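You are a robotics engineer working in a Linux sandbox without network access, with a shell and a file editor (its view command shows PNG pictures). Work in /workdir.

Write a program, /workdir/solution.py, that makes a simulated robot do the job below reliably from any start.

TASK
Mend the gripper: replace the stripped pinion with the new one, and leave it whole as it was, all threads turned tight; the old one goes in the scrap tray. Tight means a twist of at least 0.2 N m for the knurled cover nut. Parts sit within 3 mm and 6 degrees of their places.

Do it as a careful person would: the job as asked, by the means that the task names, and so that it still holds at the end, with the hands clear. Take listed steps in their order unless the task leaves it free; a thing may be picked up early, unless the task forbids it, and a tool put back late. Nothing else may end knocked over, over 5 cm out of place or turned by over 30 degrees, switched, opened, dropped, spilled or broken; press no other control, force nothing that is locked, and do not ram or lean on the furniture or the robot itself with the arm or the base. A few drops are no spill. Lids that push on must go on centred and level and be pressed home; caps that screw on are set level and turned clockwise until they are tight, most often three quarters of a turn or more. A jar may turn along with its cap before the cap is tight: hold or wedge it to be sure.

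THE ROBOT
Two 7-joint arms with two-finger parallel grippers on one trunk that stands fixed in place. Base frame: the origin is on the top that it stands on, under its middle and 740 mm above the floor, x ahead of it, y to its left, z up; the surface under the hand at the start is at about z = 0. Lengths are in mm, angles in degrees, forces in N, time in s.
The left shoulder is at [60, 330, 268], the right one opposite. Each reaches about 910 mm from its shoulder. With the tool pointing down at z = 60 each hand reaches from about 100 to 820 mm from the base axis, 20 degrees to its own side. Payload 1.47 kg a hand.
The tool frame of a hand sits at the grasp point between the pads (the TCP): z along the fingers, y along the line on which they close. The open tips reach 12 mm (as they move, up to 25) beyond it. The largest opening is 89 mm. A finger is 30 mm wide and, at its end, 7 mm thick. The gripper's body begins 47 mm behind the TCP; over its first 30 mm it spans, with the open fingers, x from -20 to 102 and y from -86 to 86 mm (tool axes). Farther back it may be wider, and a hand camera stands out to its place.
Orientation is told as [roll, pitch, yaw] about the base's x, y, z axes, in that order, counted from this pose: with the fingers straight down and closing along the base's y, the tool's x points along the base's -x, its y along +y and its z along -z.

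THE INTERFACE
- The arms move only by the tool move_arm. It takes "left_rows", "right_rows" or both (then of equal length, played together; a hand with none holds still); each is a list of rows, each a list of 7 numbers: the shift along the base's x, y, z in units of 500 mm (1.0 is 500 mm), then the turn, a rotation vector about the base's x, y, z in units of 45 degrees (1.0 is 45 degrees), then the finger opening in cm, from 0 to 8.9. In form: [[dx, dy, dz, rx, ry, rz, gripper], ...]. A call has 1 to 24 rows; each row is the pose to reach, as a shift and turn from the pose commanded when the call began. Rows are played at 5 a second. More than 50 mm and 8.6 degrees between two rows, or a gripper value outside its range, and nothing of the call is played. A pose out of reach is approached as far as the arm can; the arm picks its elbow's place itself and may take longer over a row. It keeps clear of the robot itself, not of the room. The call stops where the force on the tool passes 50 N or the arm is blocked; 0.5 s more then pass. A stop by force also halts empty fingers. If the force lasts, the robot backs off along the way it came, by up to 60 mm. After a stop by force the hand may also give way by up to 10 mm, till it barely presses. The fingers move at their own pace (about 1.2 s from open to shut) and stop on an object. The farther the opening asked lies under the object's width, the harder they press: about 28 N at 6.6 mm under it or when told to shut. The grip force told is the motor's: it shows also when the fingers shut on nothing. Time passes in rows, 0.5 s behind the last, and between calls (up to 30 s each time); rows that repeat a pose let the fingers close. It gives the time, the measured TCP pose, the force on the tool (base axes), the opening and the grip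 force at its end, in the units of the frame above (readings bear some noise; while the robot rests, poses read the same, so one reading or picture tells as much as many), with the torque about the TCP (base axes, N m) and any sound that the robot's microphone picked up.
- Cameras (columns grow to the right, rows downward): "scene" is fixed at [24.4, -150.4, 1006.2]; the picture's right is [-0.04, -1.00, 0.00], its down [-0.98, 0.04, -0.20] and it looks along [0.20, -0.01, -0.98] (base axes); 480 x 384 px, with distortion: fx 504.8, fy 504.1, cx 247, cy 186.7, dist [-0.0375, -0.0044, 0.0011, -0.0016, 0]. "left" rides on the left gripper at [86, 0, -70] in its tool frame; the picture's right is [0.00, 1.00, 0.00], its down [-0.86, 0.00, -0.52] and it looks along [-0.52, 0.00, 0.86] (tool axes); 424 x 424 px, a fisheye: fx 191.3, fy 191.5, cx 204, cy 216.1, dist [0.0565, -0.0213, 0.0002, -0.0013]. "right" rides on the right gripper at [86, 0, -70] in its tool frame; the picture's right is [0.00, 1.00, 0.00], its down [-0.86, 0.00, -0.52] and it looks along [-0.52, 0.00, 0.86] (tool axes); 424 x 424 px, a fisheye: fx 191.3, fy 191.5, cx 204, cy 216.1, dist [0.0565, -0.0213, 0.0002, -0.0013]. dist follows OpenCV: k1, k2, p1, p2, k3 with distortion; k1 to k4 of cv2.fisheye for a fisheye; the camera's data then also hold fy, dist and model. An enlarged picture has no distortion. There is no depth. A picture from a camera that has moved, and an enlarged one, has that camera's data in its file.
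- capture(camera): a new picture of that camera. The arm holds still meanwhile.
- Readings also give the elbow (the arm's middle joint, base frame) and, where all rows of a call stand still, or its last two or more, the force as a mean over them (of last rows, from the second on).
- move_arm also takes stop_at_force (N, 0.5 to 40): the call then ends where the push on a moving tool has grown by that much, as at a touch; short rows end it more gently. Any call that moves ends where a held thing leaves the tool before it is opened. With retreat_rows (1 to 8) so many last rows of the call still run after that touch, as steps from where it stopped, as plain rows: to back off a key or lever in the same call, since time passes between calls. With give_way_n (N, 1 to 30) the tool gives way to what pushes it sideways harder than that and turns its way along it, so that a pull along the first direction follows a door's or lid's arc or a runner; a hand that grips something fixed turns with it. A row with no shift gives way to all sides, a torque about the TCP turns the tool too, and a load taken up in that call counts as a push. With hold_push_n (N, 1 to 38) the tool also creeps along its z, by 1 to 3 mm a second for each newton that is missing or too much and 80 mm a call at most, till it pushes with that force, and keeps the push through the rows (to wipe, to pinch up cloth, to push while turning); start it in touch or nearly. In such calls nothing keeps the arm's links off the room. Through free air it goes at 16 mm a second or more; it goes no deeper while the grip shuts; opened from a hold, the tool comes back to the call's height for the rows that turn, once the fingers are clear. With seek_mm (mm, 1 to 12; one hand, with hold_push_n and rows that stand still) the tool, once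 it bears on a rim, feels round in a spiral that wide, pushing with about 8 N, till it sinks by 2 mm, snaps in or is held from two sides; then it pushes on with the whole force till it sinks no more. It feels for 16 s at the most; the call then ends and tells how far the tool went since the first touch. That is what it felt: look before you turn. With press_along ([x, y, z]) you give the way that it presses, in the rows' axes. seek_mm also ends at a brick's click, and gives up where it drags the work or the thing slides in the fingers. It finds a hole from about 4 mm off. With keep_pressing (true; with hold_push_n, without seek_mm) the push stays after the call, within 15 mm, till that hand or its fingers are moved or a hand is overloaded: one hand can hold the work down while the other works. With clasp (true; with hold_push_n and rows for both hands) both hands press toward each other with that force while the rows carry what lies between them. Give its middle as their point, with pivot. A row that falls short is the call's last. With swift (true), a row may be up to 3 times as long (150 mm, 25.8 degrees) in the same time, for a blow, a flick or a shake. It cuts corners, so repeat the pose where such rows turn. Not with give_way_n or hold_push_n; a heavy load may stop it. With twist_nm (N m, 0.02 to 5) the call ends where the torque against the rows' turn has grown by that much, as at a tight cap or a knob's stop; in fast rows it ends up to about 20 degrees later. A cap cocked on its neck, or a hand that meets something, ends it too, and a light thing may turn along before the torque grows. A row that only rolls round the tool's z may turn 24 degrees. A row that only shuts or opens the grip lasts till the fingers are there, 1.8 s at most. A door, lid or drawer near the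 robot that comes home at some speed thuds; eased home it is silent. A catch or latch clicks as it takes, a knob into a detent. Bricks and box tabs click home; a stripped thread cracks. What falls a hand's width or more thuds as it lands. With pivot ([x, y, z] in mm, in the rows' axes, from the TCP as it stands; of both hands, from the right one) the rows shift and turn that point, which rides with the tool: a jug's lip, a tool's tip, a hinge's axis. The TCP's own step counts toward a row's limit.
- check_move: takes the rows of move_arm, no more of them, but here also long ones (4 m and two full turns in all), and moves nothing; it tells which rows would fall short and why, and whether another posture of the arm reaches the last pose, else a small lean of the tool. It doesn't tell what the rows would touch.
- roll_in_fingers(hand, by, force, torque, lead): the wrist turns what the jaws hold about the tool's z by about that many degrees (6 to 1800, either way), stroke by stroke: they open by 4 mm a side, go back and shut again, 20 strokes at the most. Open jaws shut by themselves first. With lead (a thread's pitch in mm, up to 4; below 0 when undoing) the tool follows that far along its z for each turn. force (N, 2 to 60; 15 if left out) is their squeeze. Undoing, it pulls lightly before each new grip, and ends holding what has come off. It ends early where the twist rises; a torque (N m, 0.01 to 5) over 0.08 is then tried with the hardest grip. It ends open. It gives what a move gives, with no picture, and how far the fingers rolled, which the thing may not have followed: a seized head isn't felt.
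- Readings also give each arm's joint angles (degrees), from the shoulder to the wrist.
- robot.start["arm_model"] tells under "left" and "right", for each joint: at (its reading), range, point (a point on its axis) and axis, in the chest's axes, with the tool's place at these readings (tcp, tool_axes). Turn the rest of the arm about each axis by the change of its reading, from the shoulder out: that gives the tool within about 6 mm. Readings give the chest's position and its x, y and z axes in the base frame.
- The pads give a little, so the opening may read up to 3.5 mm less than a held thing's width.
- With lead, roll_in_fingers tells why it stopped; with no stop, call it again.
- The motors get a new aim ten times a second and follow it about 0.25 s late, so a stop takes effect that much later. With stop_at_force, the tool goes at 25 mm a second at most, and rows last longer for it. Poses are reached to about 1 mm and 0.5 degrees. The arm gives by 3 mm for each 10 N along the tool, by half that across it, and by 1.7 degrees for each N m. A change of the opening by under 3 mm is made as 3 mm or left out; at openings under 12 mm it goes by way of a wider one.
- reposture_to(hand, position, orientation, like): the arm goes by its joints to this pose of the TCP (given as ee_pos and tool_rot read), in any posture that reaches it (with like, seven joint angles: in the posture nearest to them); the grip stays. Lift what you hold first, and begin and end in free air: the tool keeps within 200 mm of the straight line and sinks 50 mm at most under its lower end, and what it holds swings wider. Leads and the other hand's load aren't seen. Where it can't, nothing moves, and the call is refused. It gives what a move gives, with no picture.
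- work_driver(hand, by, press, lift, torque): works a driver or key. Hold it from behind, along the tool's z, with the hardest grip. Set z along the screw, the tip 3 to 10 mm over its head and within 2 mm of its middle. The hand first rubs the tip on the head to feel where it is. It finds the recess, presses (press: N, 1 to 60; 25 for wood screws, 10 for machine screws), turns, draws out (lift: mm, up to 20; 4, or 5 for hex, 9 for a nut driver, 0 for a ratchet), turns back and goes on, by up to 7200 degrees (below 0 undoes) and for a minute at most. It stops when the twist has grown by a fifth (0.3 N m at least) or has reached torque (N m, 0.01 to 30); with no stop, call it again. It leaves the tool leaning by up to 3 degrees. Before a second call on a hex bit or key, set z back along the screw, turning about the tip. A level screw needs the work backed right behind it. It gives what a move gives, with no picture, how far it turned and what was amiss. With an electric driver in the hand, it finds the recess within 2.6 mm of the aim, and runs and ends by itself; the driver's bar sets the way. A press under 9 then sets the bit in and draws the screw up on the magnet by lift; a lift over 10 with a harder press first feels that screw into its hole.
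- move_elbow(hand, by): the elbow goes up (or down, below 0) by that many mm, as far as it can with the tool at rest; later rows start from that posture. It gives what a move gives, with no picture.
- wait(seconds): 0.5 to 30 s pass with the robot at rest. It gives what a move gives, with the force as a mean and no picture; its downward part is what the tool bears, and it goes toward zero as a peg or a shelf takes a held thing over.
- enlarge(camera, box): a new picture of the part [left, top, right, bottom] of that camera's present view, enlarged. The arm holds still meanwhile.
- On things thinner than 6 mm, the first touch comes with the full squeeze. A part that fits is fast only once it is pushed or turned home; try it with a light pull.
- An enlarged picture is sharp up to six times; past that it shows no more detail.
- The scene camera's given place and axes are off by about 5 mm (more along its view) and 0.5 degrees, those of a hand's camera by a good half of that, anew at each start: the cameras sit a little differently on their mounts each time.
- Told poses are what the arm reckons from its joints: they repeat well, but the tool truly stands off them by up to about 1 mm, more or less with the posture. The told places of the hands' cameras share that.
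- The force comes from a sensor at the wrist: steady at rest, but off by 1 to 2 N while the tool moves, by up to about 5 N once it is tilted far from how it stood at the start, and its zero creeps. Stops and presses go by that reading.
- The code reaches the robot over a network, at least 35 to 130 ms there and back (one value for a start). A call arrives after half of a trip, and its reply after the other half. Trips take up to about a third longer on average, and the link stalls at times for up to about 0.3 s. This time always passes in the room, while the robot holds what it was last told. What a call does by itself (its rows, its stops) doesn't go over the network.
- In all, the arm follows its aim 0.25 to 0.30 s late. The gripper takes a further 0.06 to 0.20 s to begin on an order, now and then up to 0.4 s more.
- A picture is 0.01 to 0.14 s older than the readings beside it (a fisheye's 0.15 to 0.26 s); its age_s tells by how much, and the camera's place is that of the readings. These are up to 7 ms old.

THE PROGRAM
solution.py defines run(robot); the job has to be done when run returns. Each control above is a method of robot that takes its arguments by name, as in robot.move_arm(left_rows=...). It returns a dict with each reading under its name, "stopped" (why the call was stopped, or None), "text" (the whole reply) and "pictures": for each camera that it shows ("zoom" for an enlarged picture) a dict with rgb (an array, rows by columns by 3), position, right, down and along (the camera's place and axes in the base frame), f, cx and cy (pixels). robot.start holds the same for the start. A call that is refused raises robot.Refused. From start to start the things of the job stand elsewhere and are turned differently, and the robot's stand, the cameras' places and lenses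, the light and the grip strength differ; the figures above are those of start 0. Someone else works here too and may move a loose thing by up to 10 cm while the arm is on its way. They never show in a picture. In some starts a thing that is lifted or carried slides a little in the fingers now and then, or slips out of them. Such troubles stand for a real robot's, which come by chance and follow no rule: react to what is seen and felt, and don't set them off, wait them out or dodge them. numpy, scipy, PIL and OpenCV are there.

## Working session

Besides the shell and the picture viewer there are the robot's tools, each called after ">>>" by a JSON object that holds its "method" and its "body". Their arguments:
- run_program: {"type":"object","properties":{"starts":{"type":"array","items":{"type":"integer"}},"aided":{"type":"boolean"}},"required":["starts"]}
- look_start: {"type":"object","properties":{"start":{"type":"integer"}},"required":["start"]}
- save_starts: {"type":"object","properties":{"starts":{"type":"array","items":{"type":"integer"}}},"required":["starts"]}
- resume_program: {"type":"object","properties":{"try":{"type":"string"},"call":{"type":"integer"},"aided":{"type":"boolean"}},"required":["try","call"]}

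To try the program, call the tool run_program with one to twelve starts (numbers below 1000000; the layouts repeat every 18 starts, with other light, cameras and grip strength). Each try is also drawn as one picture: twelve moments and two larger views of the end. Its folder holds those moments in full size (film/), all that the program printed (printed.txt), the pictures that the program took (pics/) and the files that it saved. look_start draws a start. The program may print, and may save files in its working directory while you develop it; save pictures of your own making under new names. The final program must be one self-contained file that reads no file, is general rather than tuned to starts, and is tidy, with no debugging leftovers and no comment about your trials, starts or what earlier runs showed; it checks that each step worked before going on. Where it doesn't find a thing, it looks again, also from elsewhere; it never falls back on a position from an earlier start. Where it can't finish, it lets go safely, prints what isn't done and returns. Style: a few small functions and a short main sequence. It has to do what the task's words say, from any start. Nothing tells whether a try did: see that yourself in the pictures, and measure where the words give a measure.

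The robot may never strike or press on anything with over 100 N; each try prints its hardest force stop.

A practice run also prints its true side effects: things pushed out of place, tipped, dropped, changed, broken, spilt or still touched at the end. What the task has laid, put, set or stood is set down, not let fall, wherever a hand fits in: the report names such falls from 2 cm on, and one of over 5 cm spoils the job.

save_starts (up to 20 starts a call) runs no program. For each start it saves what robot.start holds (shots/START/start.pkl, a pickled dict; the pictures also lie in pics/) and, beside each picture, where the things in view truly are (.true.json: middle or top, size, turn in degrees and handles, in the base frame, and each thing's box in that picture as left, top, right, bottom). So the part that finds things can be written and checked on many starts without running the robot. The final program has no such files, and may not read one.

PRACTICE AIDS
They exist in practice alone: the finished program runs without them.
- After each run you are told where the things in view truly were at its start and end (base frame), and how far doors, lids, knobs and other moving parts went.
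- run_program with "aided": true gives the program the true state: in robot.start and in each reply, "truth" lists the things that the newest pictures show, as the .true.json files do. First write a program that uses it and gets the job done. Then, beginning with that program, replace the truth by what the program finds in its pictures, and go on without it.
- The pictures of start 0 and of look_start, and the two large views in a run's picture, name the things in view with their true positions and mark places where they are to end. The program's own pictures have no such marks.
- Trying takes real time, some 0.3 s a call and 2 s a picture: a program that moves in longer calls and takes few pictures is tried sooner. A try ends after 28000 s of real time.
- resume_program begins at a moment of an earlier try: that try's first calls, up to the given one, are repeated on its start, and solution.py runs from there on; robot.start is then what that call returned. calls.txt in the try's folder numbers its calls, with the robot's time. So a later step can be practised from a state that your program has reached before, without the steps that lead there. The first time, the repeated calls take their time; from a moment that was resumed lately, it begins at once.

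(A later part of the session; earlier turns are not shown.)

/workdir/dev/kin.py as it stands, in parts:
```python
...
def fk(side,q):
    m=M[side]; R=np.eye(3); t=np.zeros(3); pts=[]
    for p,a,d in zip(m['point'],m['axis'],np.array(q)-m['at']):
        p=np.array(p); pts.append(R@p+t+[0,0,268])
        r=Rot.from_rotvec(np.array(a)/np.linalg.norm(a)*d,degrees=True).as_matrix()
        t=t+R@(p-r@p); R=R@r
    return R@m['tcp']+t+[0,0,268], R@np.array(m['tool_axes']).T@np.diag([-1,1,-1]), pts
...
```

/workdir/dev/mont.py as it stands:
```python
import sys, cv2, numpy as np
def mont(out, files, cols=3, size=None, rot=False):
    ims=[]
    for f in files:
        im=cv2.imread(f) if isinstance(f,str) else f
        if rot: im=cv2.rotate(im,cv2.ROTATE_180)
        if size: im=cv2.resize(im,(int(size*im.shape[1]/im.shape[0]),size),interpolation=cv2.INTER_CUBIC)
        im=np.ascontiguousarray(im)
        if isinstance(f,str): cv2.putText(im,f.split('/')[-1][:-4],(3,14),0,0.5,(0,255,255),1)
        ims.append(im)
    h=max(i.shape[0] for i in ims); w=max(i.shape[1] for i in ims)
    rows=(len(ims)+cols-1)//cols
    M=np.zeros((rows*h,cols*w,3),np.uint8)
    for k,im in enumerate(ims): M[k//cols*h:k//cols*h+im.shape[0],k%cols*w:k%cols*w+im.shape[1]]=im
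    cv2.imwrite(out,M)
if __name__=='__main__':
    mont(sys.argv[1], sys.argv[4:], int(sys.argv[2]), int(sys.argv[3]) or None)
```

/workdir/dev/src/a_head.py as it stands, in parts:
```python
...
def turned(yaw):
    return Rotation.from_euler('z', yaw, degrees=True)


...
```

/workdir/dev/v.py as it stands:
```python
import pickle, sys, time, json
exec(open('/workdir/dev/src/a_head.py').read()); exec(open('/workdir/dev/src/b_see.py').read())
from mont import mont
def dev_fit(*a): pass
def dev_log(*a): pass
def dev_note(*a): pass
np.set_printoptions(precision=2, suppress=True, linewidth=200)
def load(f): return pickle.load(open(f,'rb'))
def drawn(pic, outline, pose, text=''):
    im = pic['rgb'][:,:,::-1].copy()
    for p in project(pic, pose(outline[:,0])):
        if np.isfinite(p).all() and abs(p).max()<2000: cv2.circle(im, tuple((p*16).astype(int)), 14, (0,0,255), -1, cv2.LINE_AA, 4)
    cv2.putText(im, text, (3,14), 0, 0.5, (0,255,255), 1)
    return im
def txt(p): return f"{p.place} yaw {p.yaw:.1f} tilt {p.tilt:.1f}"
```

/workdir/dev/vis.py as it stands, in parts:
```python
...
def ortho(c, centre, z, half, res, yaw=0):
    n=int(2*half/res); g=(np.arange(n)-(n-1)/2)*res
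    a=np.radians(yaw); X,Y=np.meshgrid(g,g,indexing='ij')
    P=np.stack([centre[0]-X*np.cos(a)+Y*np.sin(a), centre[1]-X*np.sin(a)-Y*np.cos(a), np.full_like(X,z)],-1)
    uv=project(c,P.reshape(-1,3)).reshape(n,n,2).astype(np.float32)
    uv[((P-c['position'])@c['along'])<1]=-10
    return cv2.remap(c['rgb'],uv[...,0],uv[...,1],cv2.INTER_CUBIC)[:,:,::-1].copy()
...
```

View /workdir/dev/m1.png

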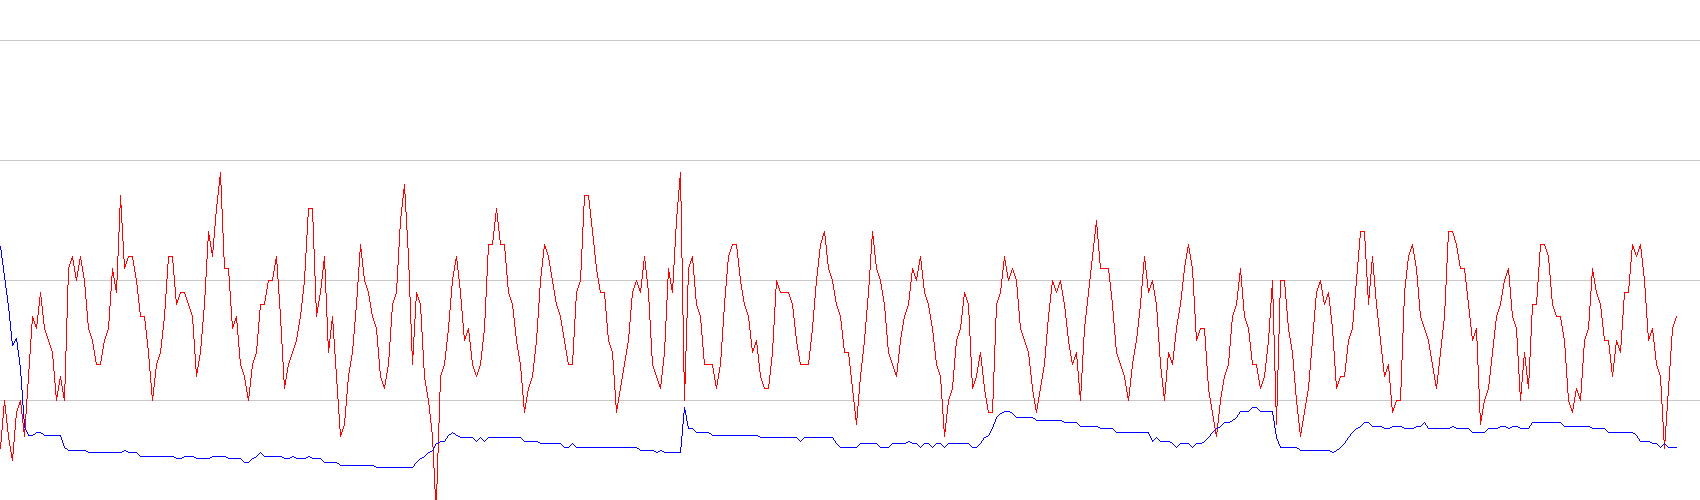

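```bash
cd /workdir/runs; awk '/STEP fit_cover/{f=1} f' 011_start13/log.txt | cut -c1-230 | grep -v '^    \|File' | head -14; grep -v '^  \[' 011_start13/log.txt | grep 'NOTICED\|CAL\|SEAT\|STEP' | cut -c1-150 | head -30; echo; grep -v '^  \[' 011_start4/log.txt | grep -v '^    \|File'| cut -c1-150 | head -40;  awk '/STEP take_off_cover/{f=1} f' 011_start4/log.txt | cut -c1-130 | head -24
```

```text
==== STEP fit_cover
  [l play 24 ] t=594.1 [317.2 197.8 200.3 290.4] r=[0.0, 0.2] w=36.0 F=[-0.4, -0.3, -0.5] T=[0.04, -0.07, -0.01] j3=13.5 j7=129.8
  [l play 1 ] t=594.9 [313.5 209.6 199.7 296.4] r=[-0.2, 0.0] w=36.0 F=[-0.3, 0.0, -0.4] T=[0.0, -0.05, 0.0] j3=13.3 j7=133.5
FIT fit043 cover guess [313.35 208.74  20.  ] 116.57 -> [328.42 215.3   20.  ] 121.33 score 0.16
  [l play 9 ] t=600.0 [287.4 189.9 199.8 299.6] r=[0.4, -0.1] w=36.0 F=[-0.3, 0.1, -0.3] T=[-0.01, -0.05, -0.01] j3=17.1 j7=139.9
FIT fit044 cover guess [287.18 190.78  20.  ] 119.74 -> [288.39 191.1   20.  ] 120.25 score 0.7
  [l play 11 ] t=604.4 [287.9 192.   82.6 300.2] r=[-0.4, 0.1] w=36.0 F=[-0.2, 0.1, -0.3] T=[-0.01, -0.03, 0.0] j3=22.6 j7=139.4
FIT fit045 cover guess [288.39 191.1   20.  ] 120.25 -> [290.78 186.27  20.  ] 114.81 score 0.03
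  [l play 24 ] t=611.2 [288.2 191.6 379.5 194. ] r=[-0.4, -0.1] w=36.0 F=[-0.4, -0.5, -0.5] T=[0.06, -0.06, 0.0] j3=-5.7 j7=50.2
  [l play 24 ] t=616.6 [288.5 190.5 380.2  43.8] r=[-0.4, 0.3] w=36.0 F=[0.0, 0.0, -0.5] T=[0.0, 0.02, 0.0] j3=-29.5 j7=-74.5
  [l play 7 ] t=618.8 [287.8 193.  379.   38. ] r=[-0.1, -0.4] w=36.0 F=[-0.1, -0.3, -0.5] T=[0.04, -0.02, 0.0] j3=-28.2 j7=-82.0 the left forearm leant on something, up to 67 N hardest press of base, trunk or arm so far: 66 N sto
Traceback (most recent call last):
<run_path>.Trouble: the left arm was held up: stopped in row 3 (left hand): the arm was blocked (forearm on something outside); the commanded pose is now the measured one

==== STEP survey
CAL [ 2.03 -1.   -4.54 -0.52  0.07 -0.1 ] [307.35 -88.26 101.  ] 134.87 tray [156.62 107.26  14.  ] leaflet [558.8   11.75 119.14]
NOTICED new pinion None [ 471.35 -237.26   26.  ]
==== STEP take_off_nuts
==== STEP take_off_cover
==== STEP scrap_old_pinion
==== STEP fit_new_pinion
NOTICED cover [288.05 191.38  20.  ] [313.35 208.74  20.  ]
SEAT new pinion (0, 0, 0) touched True off [ 1.62 -0.39 18.25 -0.03]
SEAT new pinion (0, 0, 0) touched True off [ 1.05 -0.62  2.04 -0.03]
SEAT new pinion (1, 0, 4) touched True off [ 0.94 -0.44 11.97 -0.02]
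SEAT new pinion (-1, 0, -4) touched True off [-0.19  0.17 18.09 -0.14]
SEAT new pinion (0, 1, 8) touched True off [ 1.01  0.61 12.6   0.11]
SEAT new pinion (0, -1, -8) touched True off [ 0.31 -0.7  12.22  0.26]
SEAT new pinion (0, 0, 0) touched True off [ 0.39 -0.31 19.79  0.12]
SEAT new pinion (0, 0, 0) touched True off [ 0.93 -0.17 19.35  0.26]
SEAT new pinion (1, 0, 4) touched True off [ 0.33 -0.54 21.3   0.4 ]
SEAT new pinion (-1, 0, -4) touched True off [ 0.81  0.12 12.96  0.04]
SEAT new pinion (0, 1, 8) touched True off [ 0.4   0.48 18.52 -0.21]
SEAT new pinion (0, -1, -8) touched True off [-0.61 -0.21 17.86  0.25]
SEAT new pinion (0, 0, 0) touched True off [ 1.77 -0.95  2.68 -0.07]
SEAT new pinion (0, 0, 0) touched True off [ 0.6  -0.02  1.39 -0.23]
==== STEP fit_cover

==== STEP survey
FIT fit001 closed gearbox guess [ 204. -232.  101.] 90.0 -> [ 205.09 -229.92   99.13] 90.28 score 0.67
FIT fit002 closed gearbox guess [ 204. -232.  101.] 90.0 -> [ 204.99 -230.17  100.02] 90.21 score 0.65
FIT fit003 closed gearbox guess [ 204. -232.  101.] 90.0 -> [ 204.9  -229.8    99.67] 90.26 score 0.72
FIT fit004 closed gearbox guess [ 204. -232.  101.] 90.0 -> [ 205.44 -230.07   99.72] 89.93 score 0.62
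CAL [-1.05  0.79 -1.17  0.02  0.25  0.1 ] [ 205.02 -229.89  101.  ] 90.2 tray [134.32 -86.43  14.  ] leaflet [ 482.04 -135.05  119.14]
NOTICED new pinion None [ 405.02 -409.89   26.  ]
==== STEP take_off_nuts
FIT fit005 nut guess [ 158.02 -230.06  101.  ] 90.2 -> [ 157.34 -229.92  101.  ] 90.2 score 0.7
FIT fit006 nut guess [ 157.34 -229.92  101.  ] 90.2 -> [ 157.5  -229.88  101.  ] 90.2 score 0.68
FIT fit007 nut guess [285.32 -50.81  15.  ] -105.1 -> [285.  -50.8  15. ] -105.1 score 0.65
FIT fit008 nut guess [ 252.02 -229.73  101.  ] 90.2 -> [ 251.5  -229.86  101.  ] 90.2 score 0.72
FIT fit009 nut guess [ 251.5  -229.86  101.  ] 90.2 -> [ 251.26 -229.95  101.  ] 90.2 score 0.7
FIT fit010 nut guess [244.95  49.89  15.  ] -105.4 -> [244.71  49.34  15.  ] -105.4 score 0.66
==== STEP take_off_cover
FIT fit011 cover guess [ 205.02 -229.89  101.  ] 90.2 -> [ 205.19 -229.61  101.  ] 89.89 score 0.64
FIT fit012 cover guess [ 205.19 -229.61  101.  ] 89.89 -> [ 204.89 -229.11  101.  ] 89.97 score 0.58
Traceback (most recent call last):
<run_path>.Trouble: there is no room for the cover

==== STEP take_off_cover
  [l play 24 ] t=306.4 [ 218.3 -194.9  199.9  111.1] r=[0.1, -0.5] w=35.7 F=[0.5, 0.1, -0.6] T=[-0.01, 0.08, 0.0] j3=-32.7 j7=-3.6
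  [l play 3 ] t=307.6 [ 205.6 -229.3  199.9   90.1] r=[0.0, -0.2] w=35.7 F=[0.1, 0.0, -0.7] T=[0.01, 0.02, 0.0] j3=-27.3 j7=-22.0
FIT fit011 cover guess [ 205.02 -229.89  101.  ] 90.2 -> [ 205.19 -229.61  101.  ] 89.89 score 0.64
  [l play 9 ] t=311.4 [ 205.6 -229.5  163.2   89.8] r=[0.0, -0.2] w=35.7 F=[0.3, 0.3, -0.2] T=[-0.03, 0.06, 0.0] j3=-28.4 j7=-23.8
FIT fit012 cover guess [ 205.19 -229.61  101.  ] 89.89 -> [ 204.89 -229.11  101.  ] 89.97 score 0.58
  [l play 1 ] t=313.5 [ 205.5 -229.7  142.8   89.8] r=[0.0, -0.2] w=35.7 F=[0.5, 0.1, -0.2] T=[-0.01, 0.08, 0.0] j3=-27.5 j7=-24.2
  [l play 8 {'stop_at_force': 6}] t=315.7 [ 204.4 -229.4  112.8   89.8] r=[-0.3, 0.2] w=35.7 F=[0.4, 0.1, -0.3] T=[0.0, 0.05, 0.0]
  [l shut] t=317.5 [ 204.5 -229.4  113.    90.3] r=[-0.3, 0.3] w=26.1 F=[0.1, -0.1, 0.6] T=[0.05, 0.12, -0.01] j3=-26.4 j7=-24.2
  [l play 7 {'stop_at_force': 12}] t=319.5 [ 204.2 -229.   137.9   90.3] r=[0.0, -0.2] w=26.1 F=[0.3, 0.2, -1.4] T=[-0.02, 0.05, 0
  [l play 24 ] t=325.0 [ 316.3 -156.5  199.8  213.8] r=[0.3, -0.2] w=26.1 F=[0.4, 0.1, -1.4] T=[-0.02, 0.04, -0.01] j3=-52.8 j7=81
  [l play 2 ] t=326.0 [ 324.4 -150.5  200.1  225.3] r=[-0.2, 0.2] w=26.1 F=[0.2, -0.1, -1.2] T=[0.03, 0.04, 0.0] j3=-56.3 j7=90.6
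  [l play 9 ] t=329.8 [ 325.7 -149.6  199.4  225.4] r=[0.3, 0.1] w=26.1 F=[0.3, -0.2, -0.8] T=[0.04, 0.03, 0.01] j3=-56.5 j7=90.6
  [l play 9 ] t=333.6 [ 325.7 -149.7  200.2  225.4] r=[-0.3, -0.3] w=26.1 F=[0.5, -0.1, -1.0] T=[0.02, 0.07, 0.0] j3=-56.1 j7=90.2
  [l play 9 ] t=337.4 [ 324.7 -149.3  199.7  225.4] r=[0.3, 0.1] w=26.1 F=[0.4, 0.1, -0.9] T=[-0.01, 0.05, -0.01] j3=-56.5 j7=90.7
  [l play 9 ] t=341.1 [ 324.8 -149.3  200.7  225.4] r=[-0.2, 0.2] w=26.1 F=[0.5, 0.0, -0.9] T=[0.01, 0.08, 0.0] j3=-56.3 j7=90.7
Traceback (most recent call last):
  File "solution.py", line 1064, in run
    steps[0](bench)
    ~~~~~~~~^^^^^^^
  File "solution.py", line 1015, in take_off_cover
    carry(bench, bench.worker, bench.cover, set_aside)
    ~~~~~^^^^^^^^^^^^^^^^^^^^^^^^^^^^^^^^^^^^^^^^^^^^^
  File "solution.py", line 831, in carry
```

View /workdir/runs/011_start13/film.png

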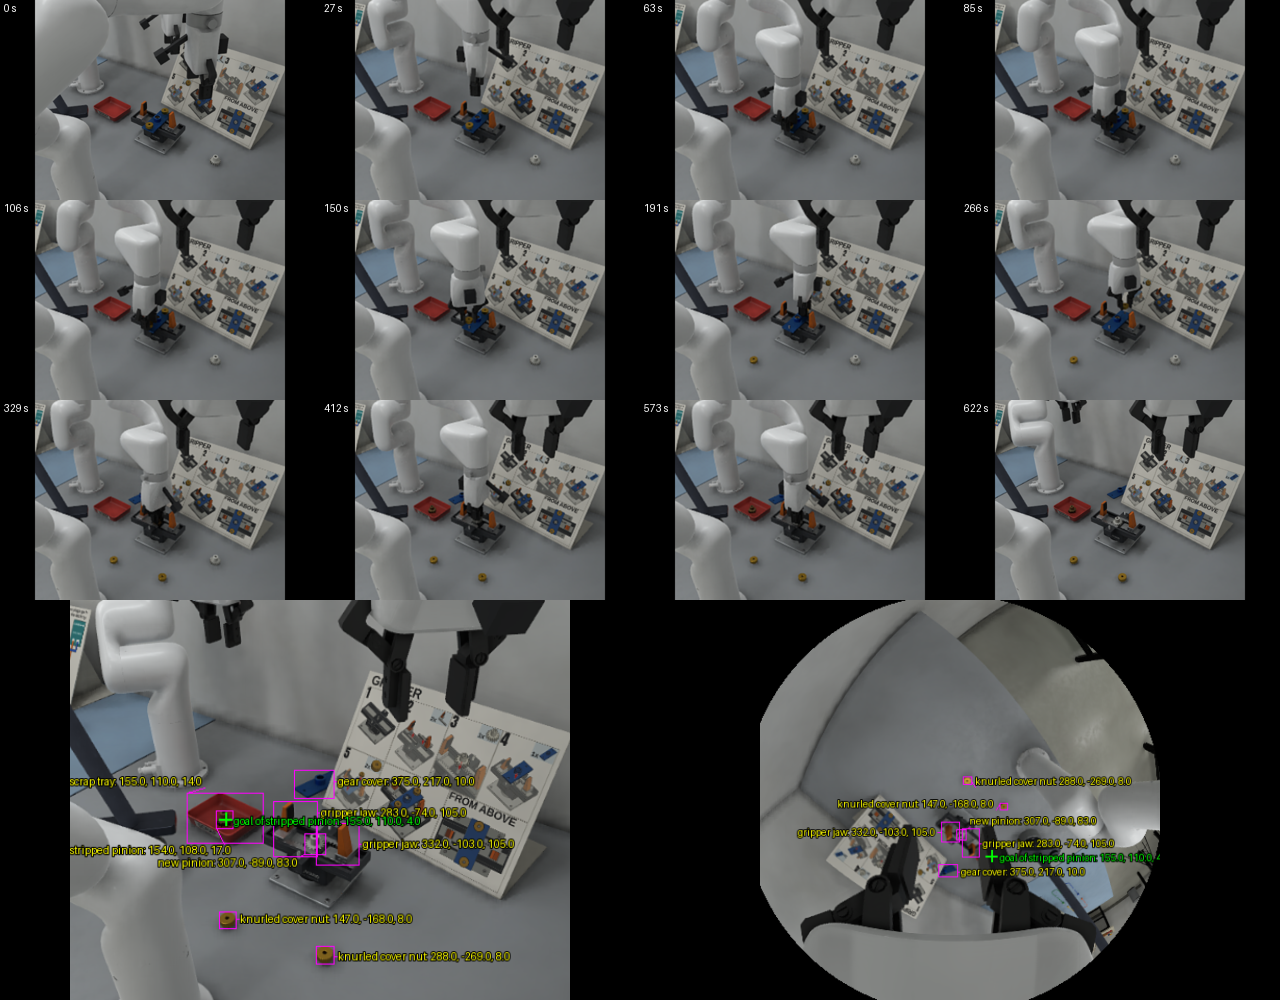

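```bash
cd /workdir/dev; ls ../runs/011_start13/film ../runs/011_start13/pics | tail -22 | tr '\n' ' '; python3 - <<'E'
from v import *
import kin, vis
from scipy.optimize import least_squares
def ik3(P,yaw,j3,q0):
    Rt=turned(yaw)
    def res(q):
        p,R,_=kin.fk('left',q); return np.r_[p-P,(Rotation.from_matrix(R)*Rt.inv()).as_rotvec(degrees=True),q[2]-j3]
    f=least_squares(res,q0); return f.x, kin.fk('left',f.x)[2]
q,pts=ik3([287.8,193,379],38,-28.2,[50,-30,-28,70,0,100,-82]); print(q); 
u=np.array([1,1,0])/2**.5
for p in pts: print(p, round((p-[308,-88,0])@u))
p=load('../runs/010_start13/wide.pkl')
a=vis.ortho(p,[308,-88],0,700,2.5)
import glob
f=sorted(glob.glob('../runs/011_start13/film/*'))
mont('m1.png',[a,'../shots/13/pics/000_scene.png','../shots/13/pics/000_right.png',f[2],f[3],f[-1]],3,560)
E
```

```text
445_left.json 445_left.png 453_zoom.json 453_zoom.png 457_zoom.json 457_zoom.png 461_zoom.json 461_zoom.png 469_zoom.json 469_zoom.png 477_zoom.json 477_zoom.png 485_zoom.json 485_zoom.png 491_zoom.json 491_zoom.png 493_left.json 493_left.png 497_zoom.json 497_zoom.png 502_zoom.json 502_zoom.png [ 82.71 -49.3  -28.2  124.76 -21.35 100.2  -82.52]
[ 60. 330. 268.] 120
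[ 60. 330. 268.] 120
[ 31.78 550.34 459.11] 256
[ 60.27 523.6  494.16] 257
[249.22 258.6  625.85] 204
[249.22 258.6  625.85] 204
[287.85 193.03 528.8 ] 184
```

View /workdir/dev/m1.png

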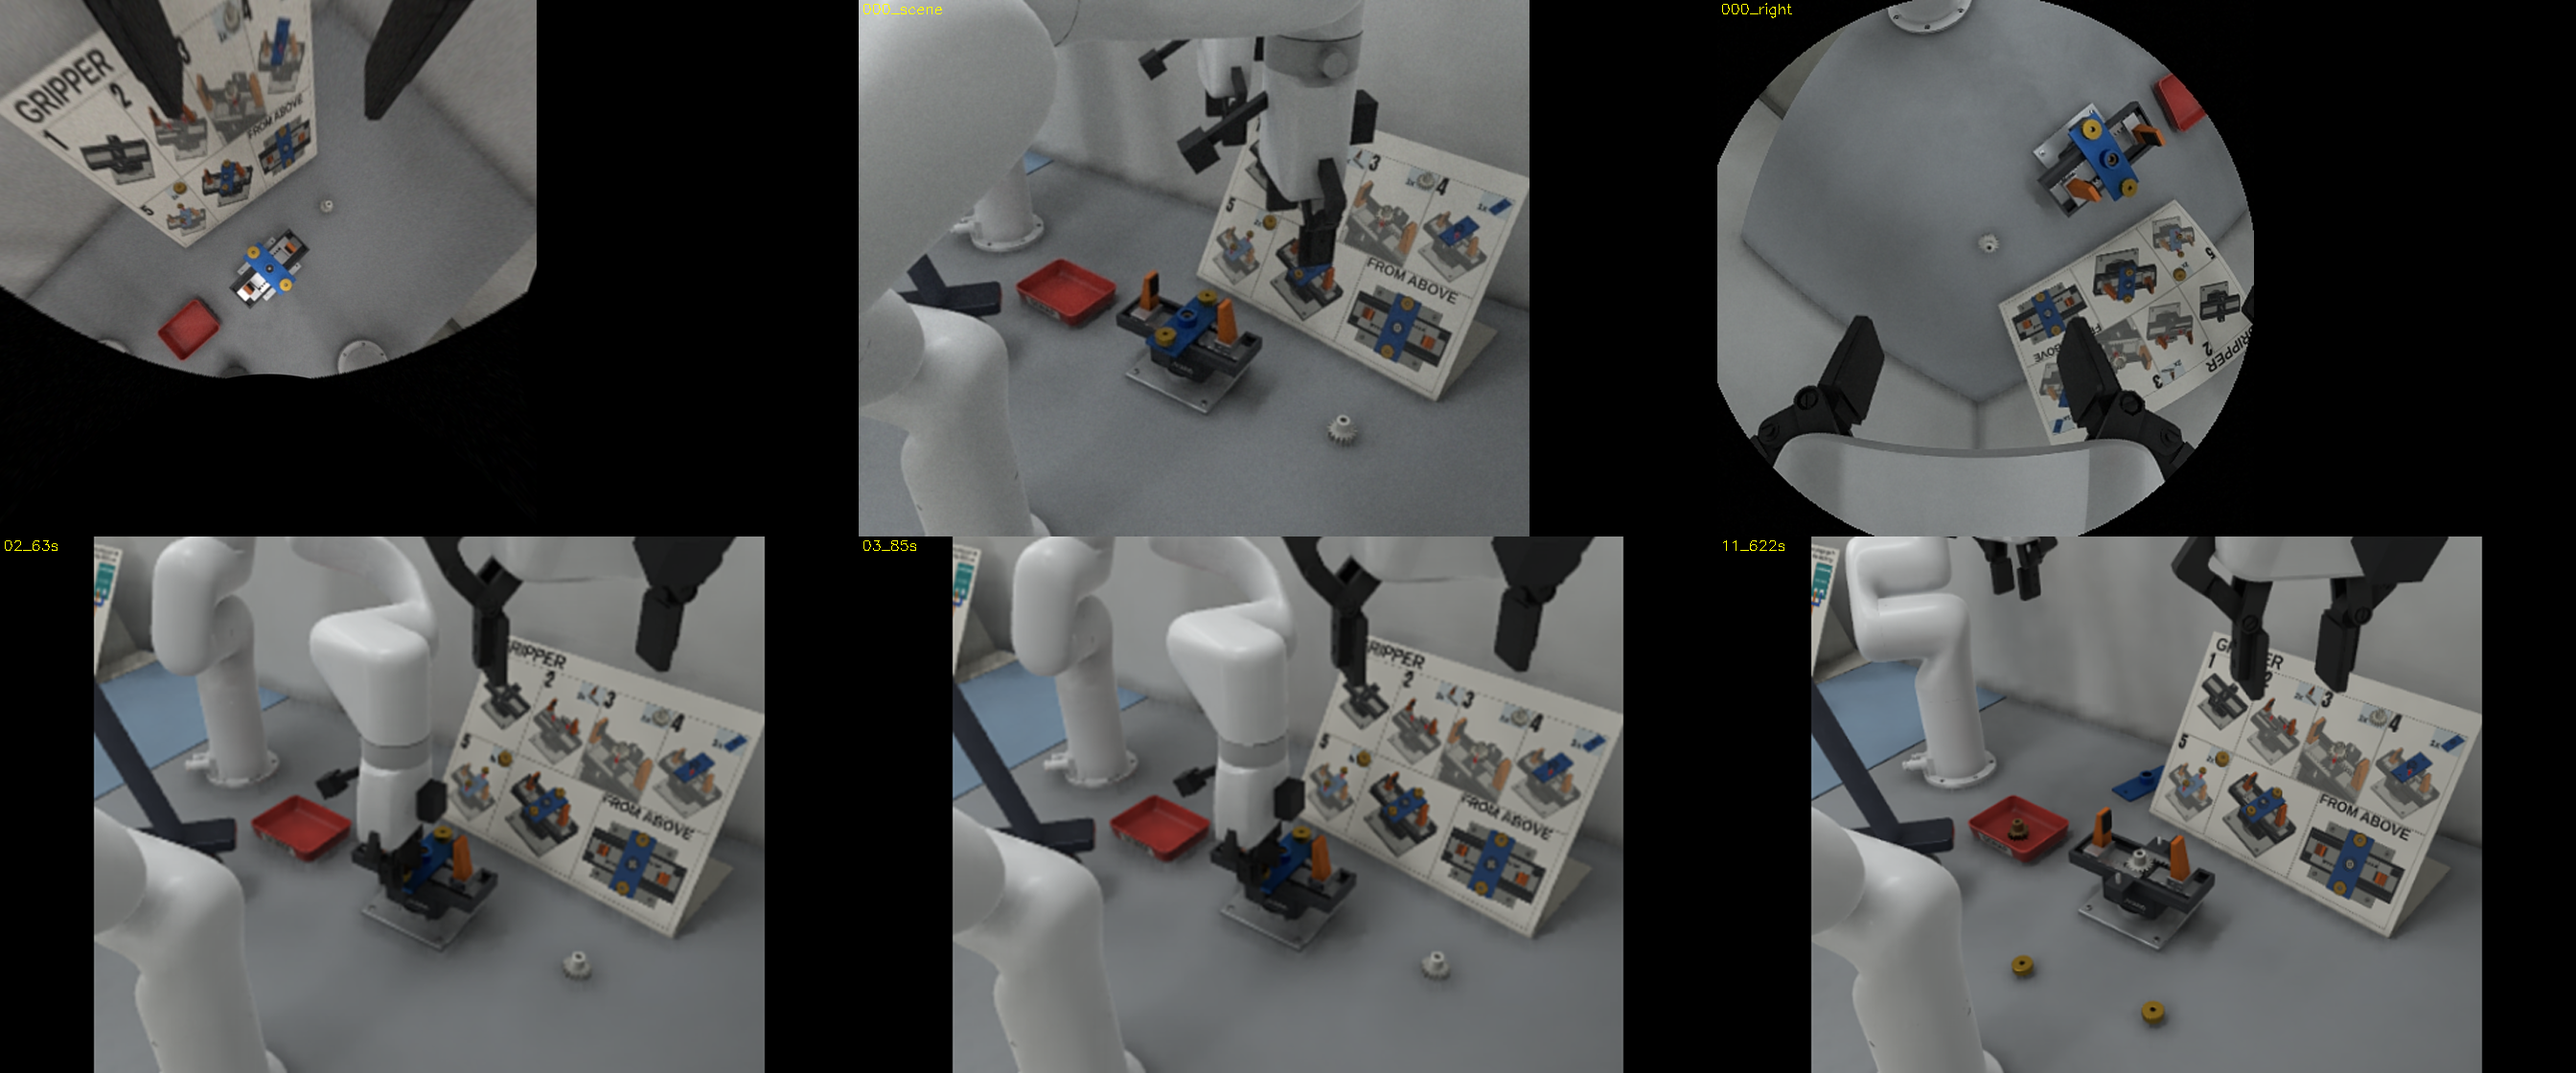

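```bash
cd /workdir/dev; ls -la . src; cat build.py; cat src/a_head.py
```

```text
.:
total 9440
drwxr-xr-x 3 agent agent    4096 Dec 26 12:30 .
drwxr-xr-x 7 agent agent    4096 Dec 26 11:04 ..
-rw-r--r-- 1 agent agent    5338 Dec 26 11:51 base.py
-rw-r--r-- 1 agent agent     414 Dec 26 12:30 build.py
-rw-r--r-- 1 agent agent    1292 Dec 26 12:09 kin.py
-rw-r--r-- 1 agent agent    3535 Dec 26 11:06 lib0.py
-rw-r--r-- 1 agent agent 2408413 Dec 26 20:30 m1.png
-rw-r--r-- 1 agent agent     176 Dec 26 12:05 m11.npy
-rw-r--r-- 1 agent agent 2285820 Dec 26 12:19 m2.png
-rw-r--r-- 1 agent agent     845 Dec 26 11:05 mont.py
-rw-r--r-- 1 agent agent 2372960 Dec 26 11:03 scenes0.png
-rw-r--r-- 1 agent agent 2522091 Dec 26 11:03 scenes1.png
-rw-r--r-- 1 agent agent    3546 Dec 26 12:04 see.py
drwxr-xr-x 2 agent agent    4096 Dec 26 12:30 src
-rw-r--r-- 1 agent agent    1327 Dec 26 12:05 t1.py
-rw-r--r-- 1 agent agent    1130 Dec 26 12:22 t2.py
-rw-r--r-- 1 agent agent    1335 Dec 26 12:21 t3.py
-rw-r--r-- 1 agent agent     770 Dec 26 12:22 t4.py
-rw-r--r-- 1 agent agent     719 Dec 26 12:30 v.py
-rw-r--r-- 1 agent agent     837 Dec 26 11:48 vis.py

src:
total 68
drwxr-xr-x 2 agent agent  4096 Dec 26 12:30 .
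drwxr-xr-x 3 agent agent  4096 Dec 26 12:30 ..
-rw-r--r-- 1 agent agent  6436 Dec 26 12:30 a_head.py
-rw-r--r-- 1 agent agent 10991 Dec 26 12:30 b_see.py
-rw-r--r-- 1 agent agent 12903 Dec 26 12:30 c_hand.py
-rw-r--r-- 1 agent agent 16743 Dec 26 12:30 d_job.py
-rw-r--r-- 1 agent agent  1543 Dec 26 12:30 z_dev.py
import sys, glob
final = 'final' in sys.argv
text = ''.join(open(f).read() for f in sorted(glob.glob('/workdir/dev/src/[a-y]_*.py')))
if final:
    text = ''.join(l for l in text.splitlines(True) if not l.rstrip().endswith('#DEV'))
else:
    text += open('/workdir/dev/src/z_dev.py').read()
compile(text, 'solution.py', 'exec')
open('/workdir/solution.py', 'w').write(text); print(len(text.splitlines()), 'lines')
"""Mend the rack gripper: nuts off, cover off, change the pinion, cover on, nuts tight.

Lengths are in mm, angles in degrees, forces in N and twists in N m. The gripper that is being
mended is called the gearbox here, to tell it from the robot's own hands. A part's place is the
middle of its top face; its yaw is that of a hand that grips it, the fingers closing along its y.
"""
from dataclasses import dataclass, replace
from itertools import chain, combinations, product

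import cv2
import numpy as np
from scipy.ndimage import gaussian_filter1d
from scipy.optimize import least_squares
from scipy.spatial.transform import Rotation

UP = np.array([0.0, 0.0, 1.0])
FLAT = np.array([1.0, 1.0, 0.0])


class Trouble(Exception):
    """A step did not work out."""


class NoWay(Trouble):
    """The hand cannot get there."""


class Slipped(Trouble):
    """The part is no longer in the fingers."""


# ---------------------------------------------------------------- geometry

def wrap(angle, period=360.0):
    return (angle + period / 2) % period - period / 2


def heading(vector):
    return np.degrees(np.arctan2(vector[1], vector[0]))


def turned(yaw):
    return Rotation.from_euler('z', yaw, degrees=True)


def span(a, b):
    """Distance between two places, seen from above."""
    return np.linalg.norm((np.asarray(a, float) - b)[..., :2], axis=-1)


def at_height(place, z):
    return place * FLAT + z * UP


def grid(centre, half, cell):
    """A level square of points round the centre."""
    line = np.arange(-round(half / cell), round(half / cell) + 1) * cell
    x, y = np.meshgrid(line, line, indexing='ij')
    return centre + np.stack([x, y, 0 * x], axis=-1)


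@dataclass
class Pose:
    place: np.ndarray
    turn: Rotation

    @property
    def yaw(self):
        return heading(self.turn.apply([1, 0, 0]))

    @property
    def tilt(self):
        return np.degrees(np.arccos(min(1.0, self.turn.apply(UP)[2])))

    def inverse(self):
        return Pose(-self.turn.inv().apply(self.place), self.turn.inv())

    def __call__(self, points):
        return np.asarray(points, float) @ self.turn.as_matrix().T + self.place

    def __mul__(self, other):
        return Pose(self(other.place), self.turn * other.turn)


def level(place, yaw=0.0):
    return Pose(np.array(place, float), turned(yaw))


@dataclass
class Box:
    pose: Pose
    half: tuple

    def distance(self, points):
        return np.linalg.norm(np.maximum(abs(self.pose.inverse()(points)) - self.half, 0), axis=-1)

    def points(self):
        """A lattice that fills the box, finer in a small one."""
        cell = 7 if max(self.half) < 30 else 16
        return self.pose(list(product(*(np.linspace(-h, h, 2 + int(2 * h / cell)) for h in self.half))))


def boxes_at(pose, solids):
    return [Box(pose * level(middle), half) for middle, half in solids]


# ---------------------------------------------------------------- the parts

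def ring(radius, z=0.0, y=0.0, count=32):
    """Edge points of a circle. Like every outline: rows of a point and the direction across the edge."""
    out = turned(np.arange(count) * 360 / count).apply([1, 0, 0])
    return np.stack([out * radius + [0, y, z], out], axis=1)


def edge(start, end, count):
    points = np.linspace(start, end, 2 * count + 1)[1::2]
    across = np.cross(np.subtract(end, start), UP) / span(end, start)
    return np.stack([points, np.tile(across, (count, 1))], axis=1)


def repeated(outline, count):
    return np.concatenate([outline @ turned(k * 360 / count).as_matrix().T for k in range(count)])


@dataclass(eq=False)
class Kind:
    name: str
    tint: tuple          # lowest and highest log(red / green) and log(green / blue), the table's being zero
    outline: np.ndarray
    solids: list         # middles and half sizes of the boxes that hold it: first its foot, last where it is gripped
    grip: float          # height of the TCP over its top
    period: float        # it looks the same after this turn; 0 if it is round
    entry: float         # how far it slides onto its shaft or studs

    @property
    def half(self):
        return self.solids[0][1]

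    @property
    def height(self):
        return self.half[2] - self.solids[0][0][2]

    @property
    def width(self):
        return 2 * self.solids[-1][1][1]


@dataclass(eq=False)
class Part:
    kind: Kind
    seat: Pose           # where it rests on the gearbox
    pose: Pose           # where it was last seen; None if it has not been


STUD_OFFSET = 47         # the two studs, from the gearbox's middle along its y
COVER_TOP = 101          # top of the cover's boss and of the tight nuts; the gearbox's pose is counted here
PINION_TOP = 96
THREAD_TURNS = 6
THREAD_PITCH = 1.0
TIGHT = 0.3
GEARBOX_SOLIDS = [((0, 0, -60.5), (92, 33, 40.5)), ((0, 0, -60.5), (22, 58, 40.5)), ((0, 0, -97), (52, 62, 4)),
                  ((61, 0, 9.5), (11, 15, 29.5)), ((-61, 0, 9.5), (11, 15, 29.5))]

NUT_EDGES = np.concatenate([ring(3.3, count=24), ring(12.5, count=48)])
COVER_EDGES = np.concatenate([
    ring(8.6), ring(12.3),
    repeated(np.concatenate([ring(3.6, -15, STUD_OFFSET, 12), edge((24, -58, -15), (24, 58, -15), 16),
                             edge((-24, 58, -15), (24, 58, -15), 8)]), 2)])
PINION_EDGES = np.concatenate([
    ring(4.25), ring(7.0),
    repeated(np.concatenate([edge((15.5, 1.55, -16), (18, 0.6, -16), 2), edge((15.5, -1.55, -16), (18, -0.6, -16), 2),
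                             edge((13.4, 2.2, -16), (13.2, 3.1, -16), 1)]), 16)])

NUT = Kind('nut', ((0.03, 0.35), (0.42, 2.0)), NUT_EDGES, [((0, 0, -7.5), (13, 13, 7.5))], 14.5, 0, 3)
COVER = Kind('cover', ((-2.0, -1.5), (-0.3, -0.2)), COVER_EDGES,
             [((0, 0, -17.5), (24, 58, 2.5)), ((0, 0, -7.5), (13, 13, 7.5))], 12, 180, 15)
NEW_PINION = Kind('new pinion', ((-0.02, 0.022), (0.07, 0.12)), PINION_EDGES,
                  [((0, 0, -21), (18, 18, 5)), ((0, 0, -8), (8, 8, 8))], 11.5, 22.5, 19)
OLD_PINION = replace(NEW_PINION, name='stripped pinion', tint=((0.08, 0.2), (0.35, 0.6)))
CLOSED = replace(COVER, name='closed gearbox', outline=np.concatenate([
    COVER_EDGES[abs(COVER_EDGES[:, 0, 1]) < 32], repeated(NUT_EDGES + [[0, STUD_OFFSET, 0], [0, 0, 0]], 2)]))
GOOD_FIT = 0.3

TRAY_TINT = ((0.35, -0.15), (2.0, 0.25))
TRAY_HALF = (50, 65, 14)
TRAY_FLOOR = 4
PAPER_TINT = ((-0.02, 0.04), (0.1, 0.16))
LEAFLET_HALF = (30, 210, 149)    # with the prop behind its sheet
LEAFLET_LEAN = 27
```

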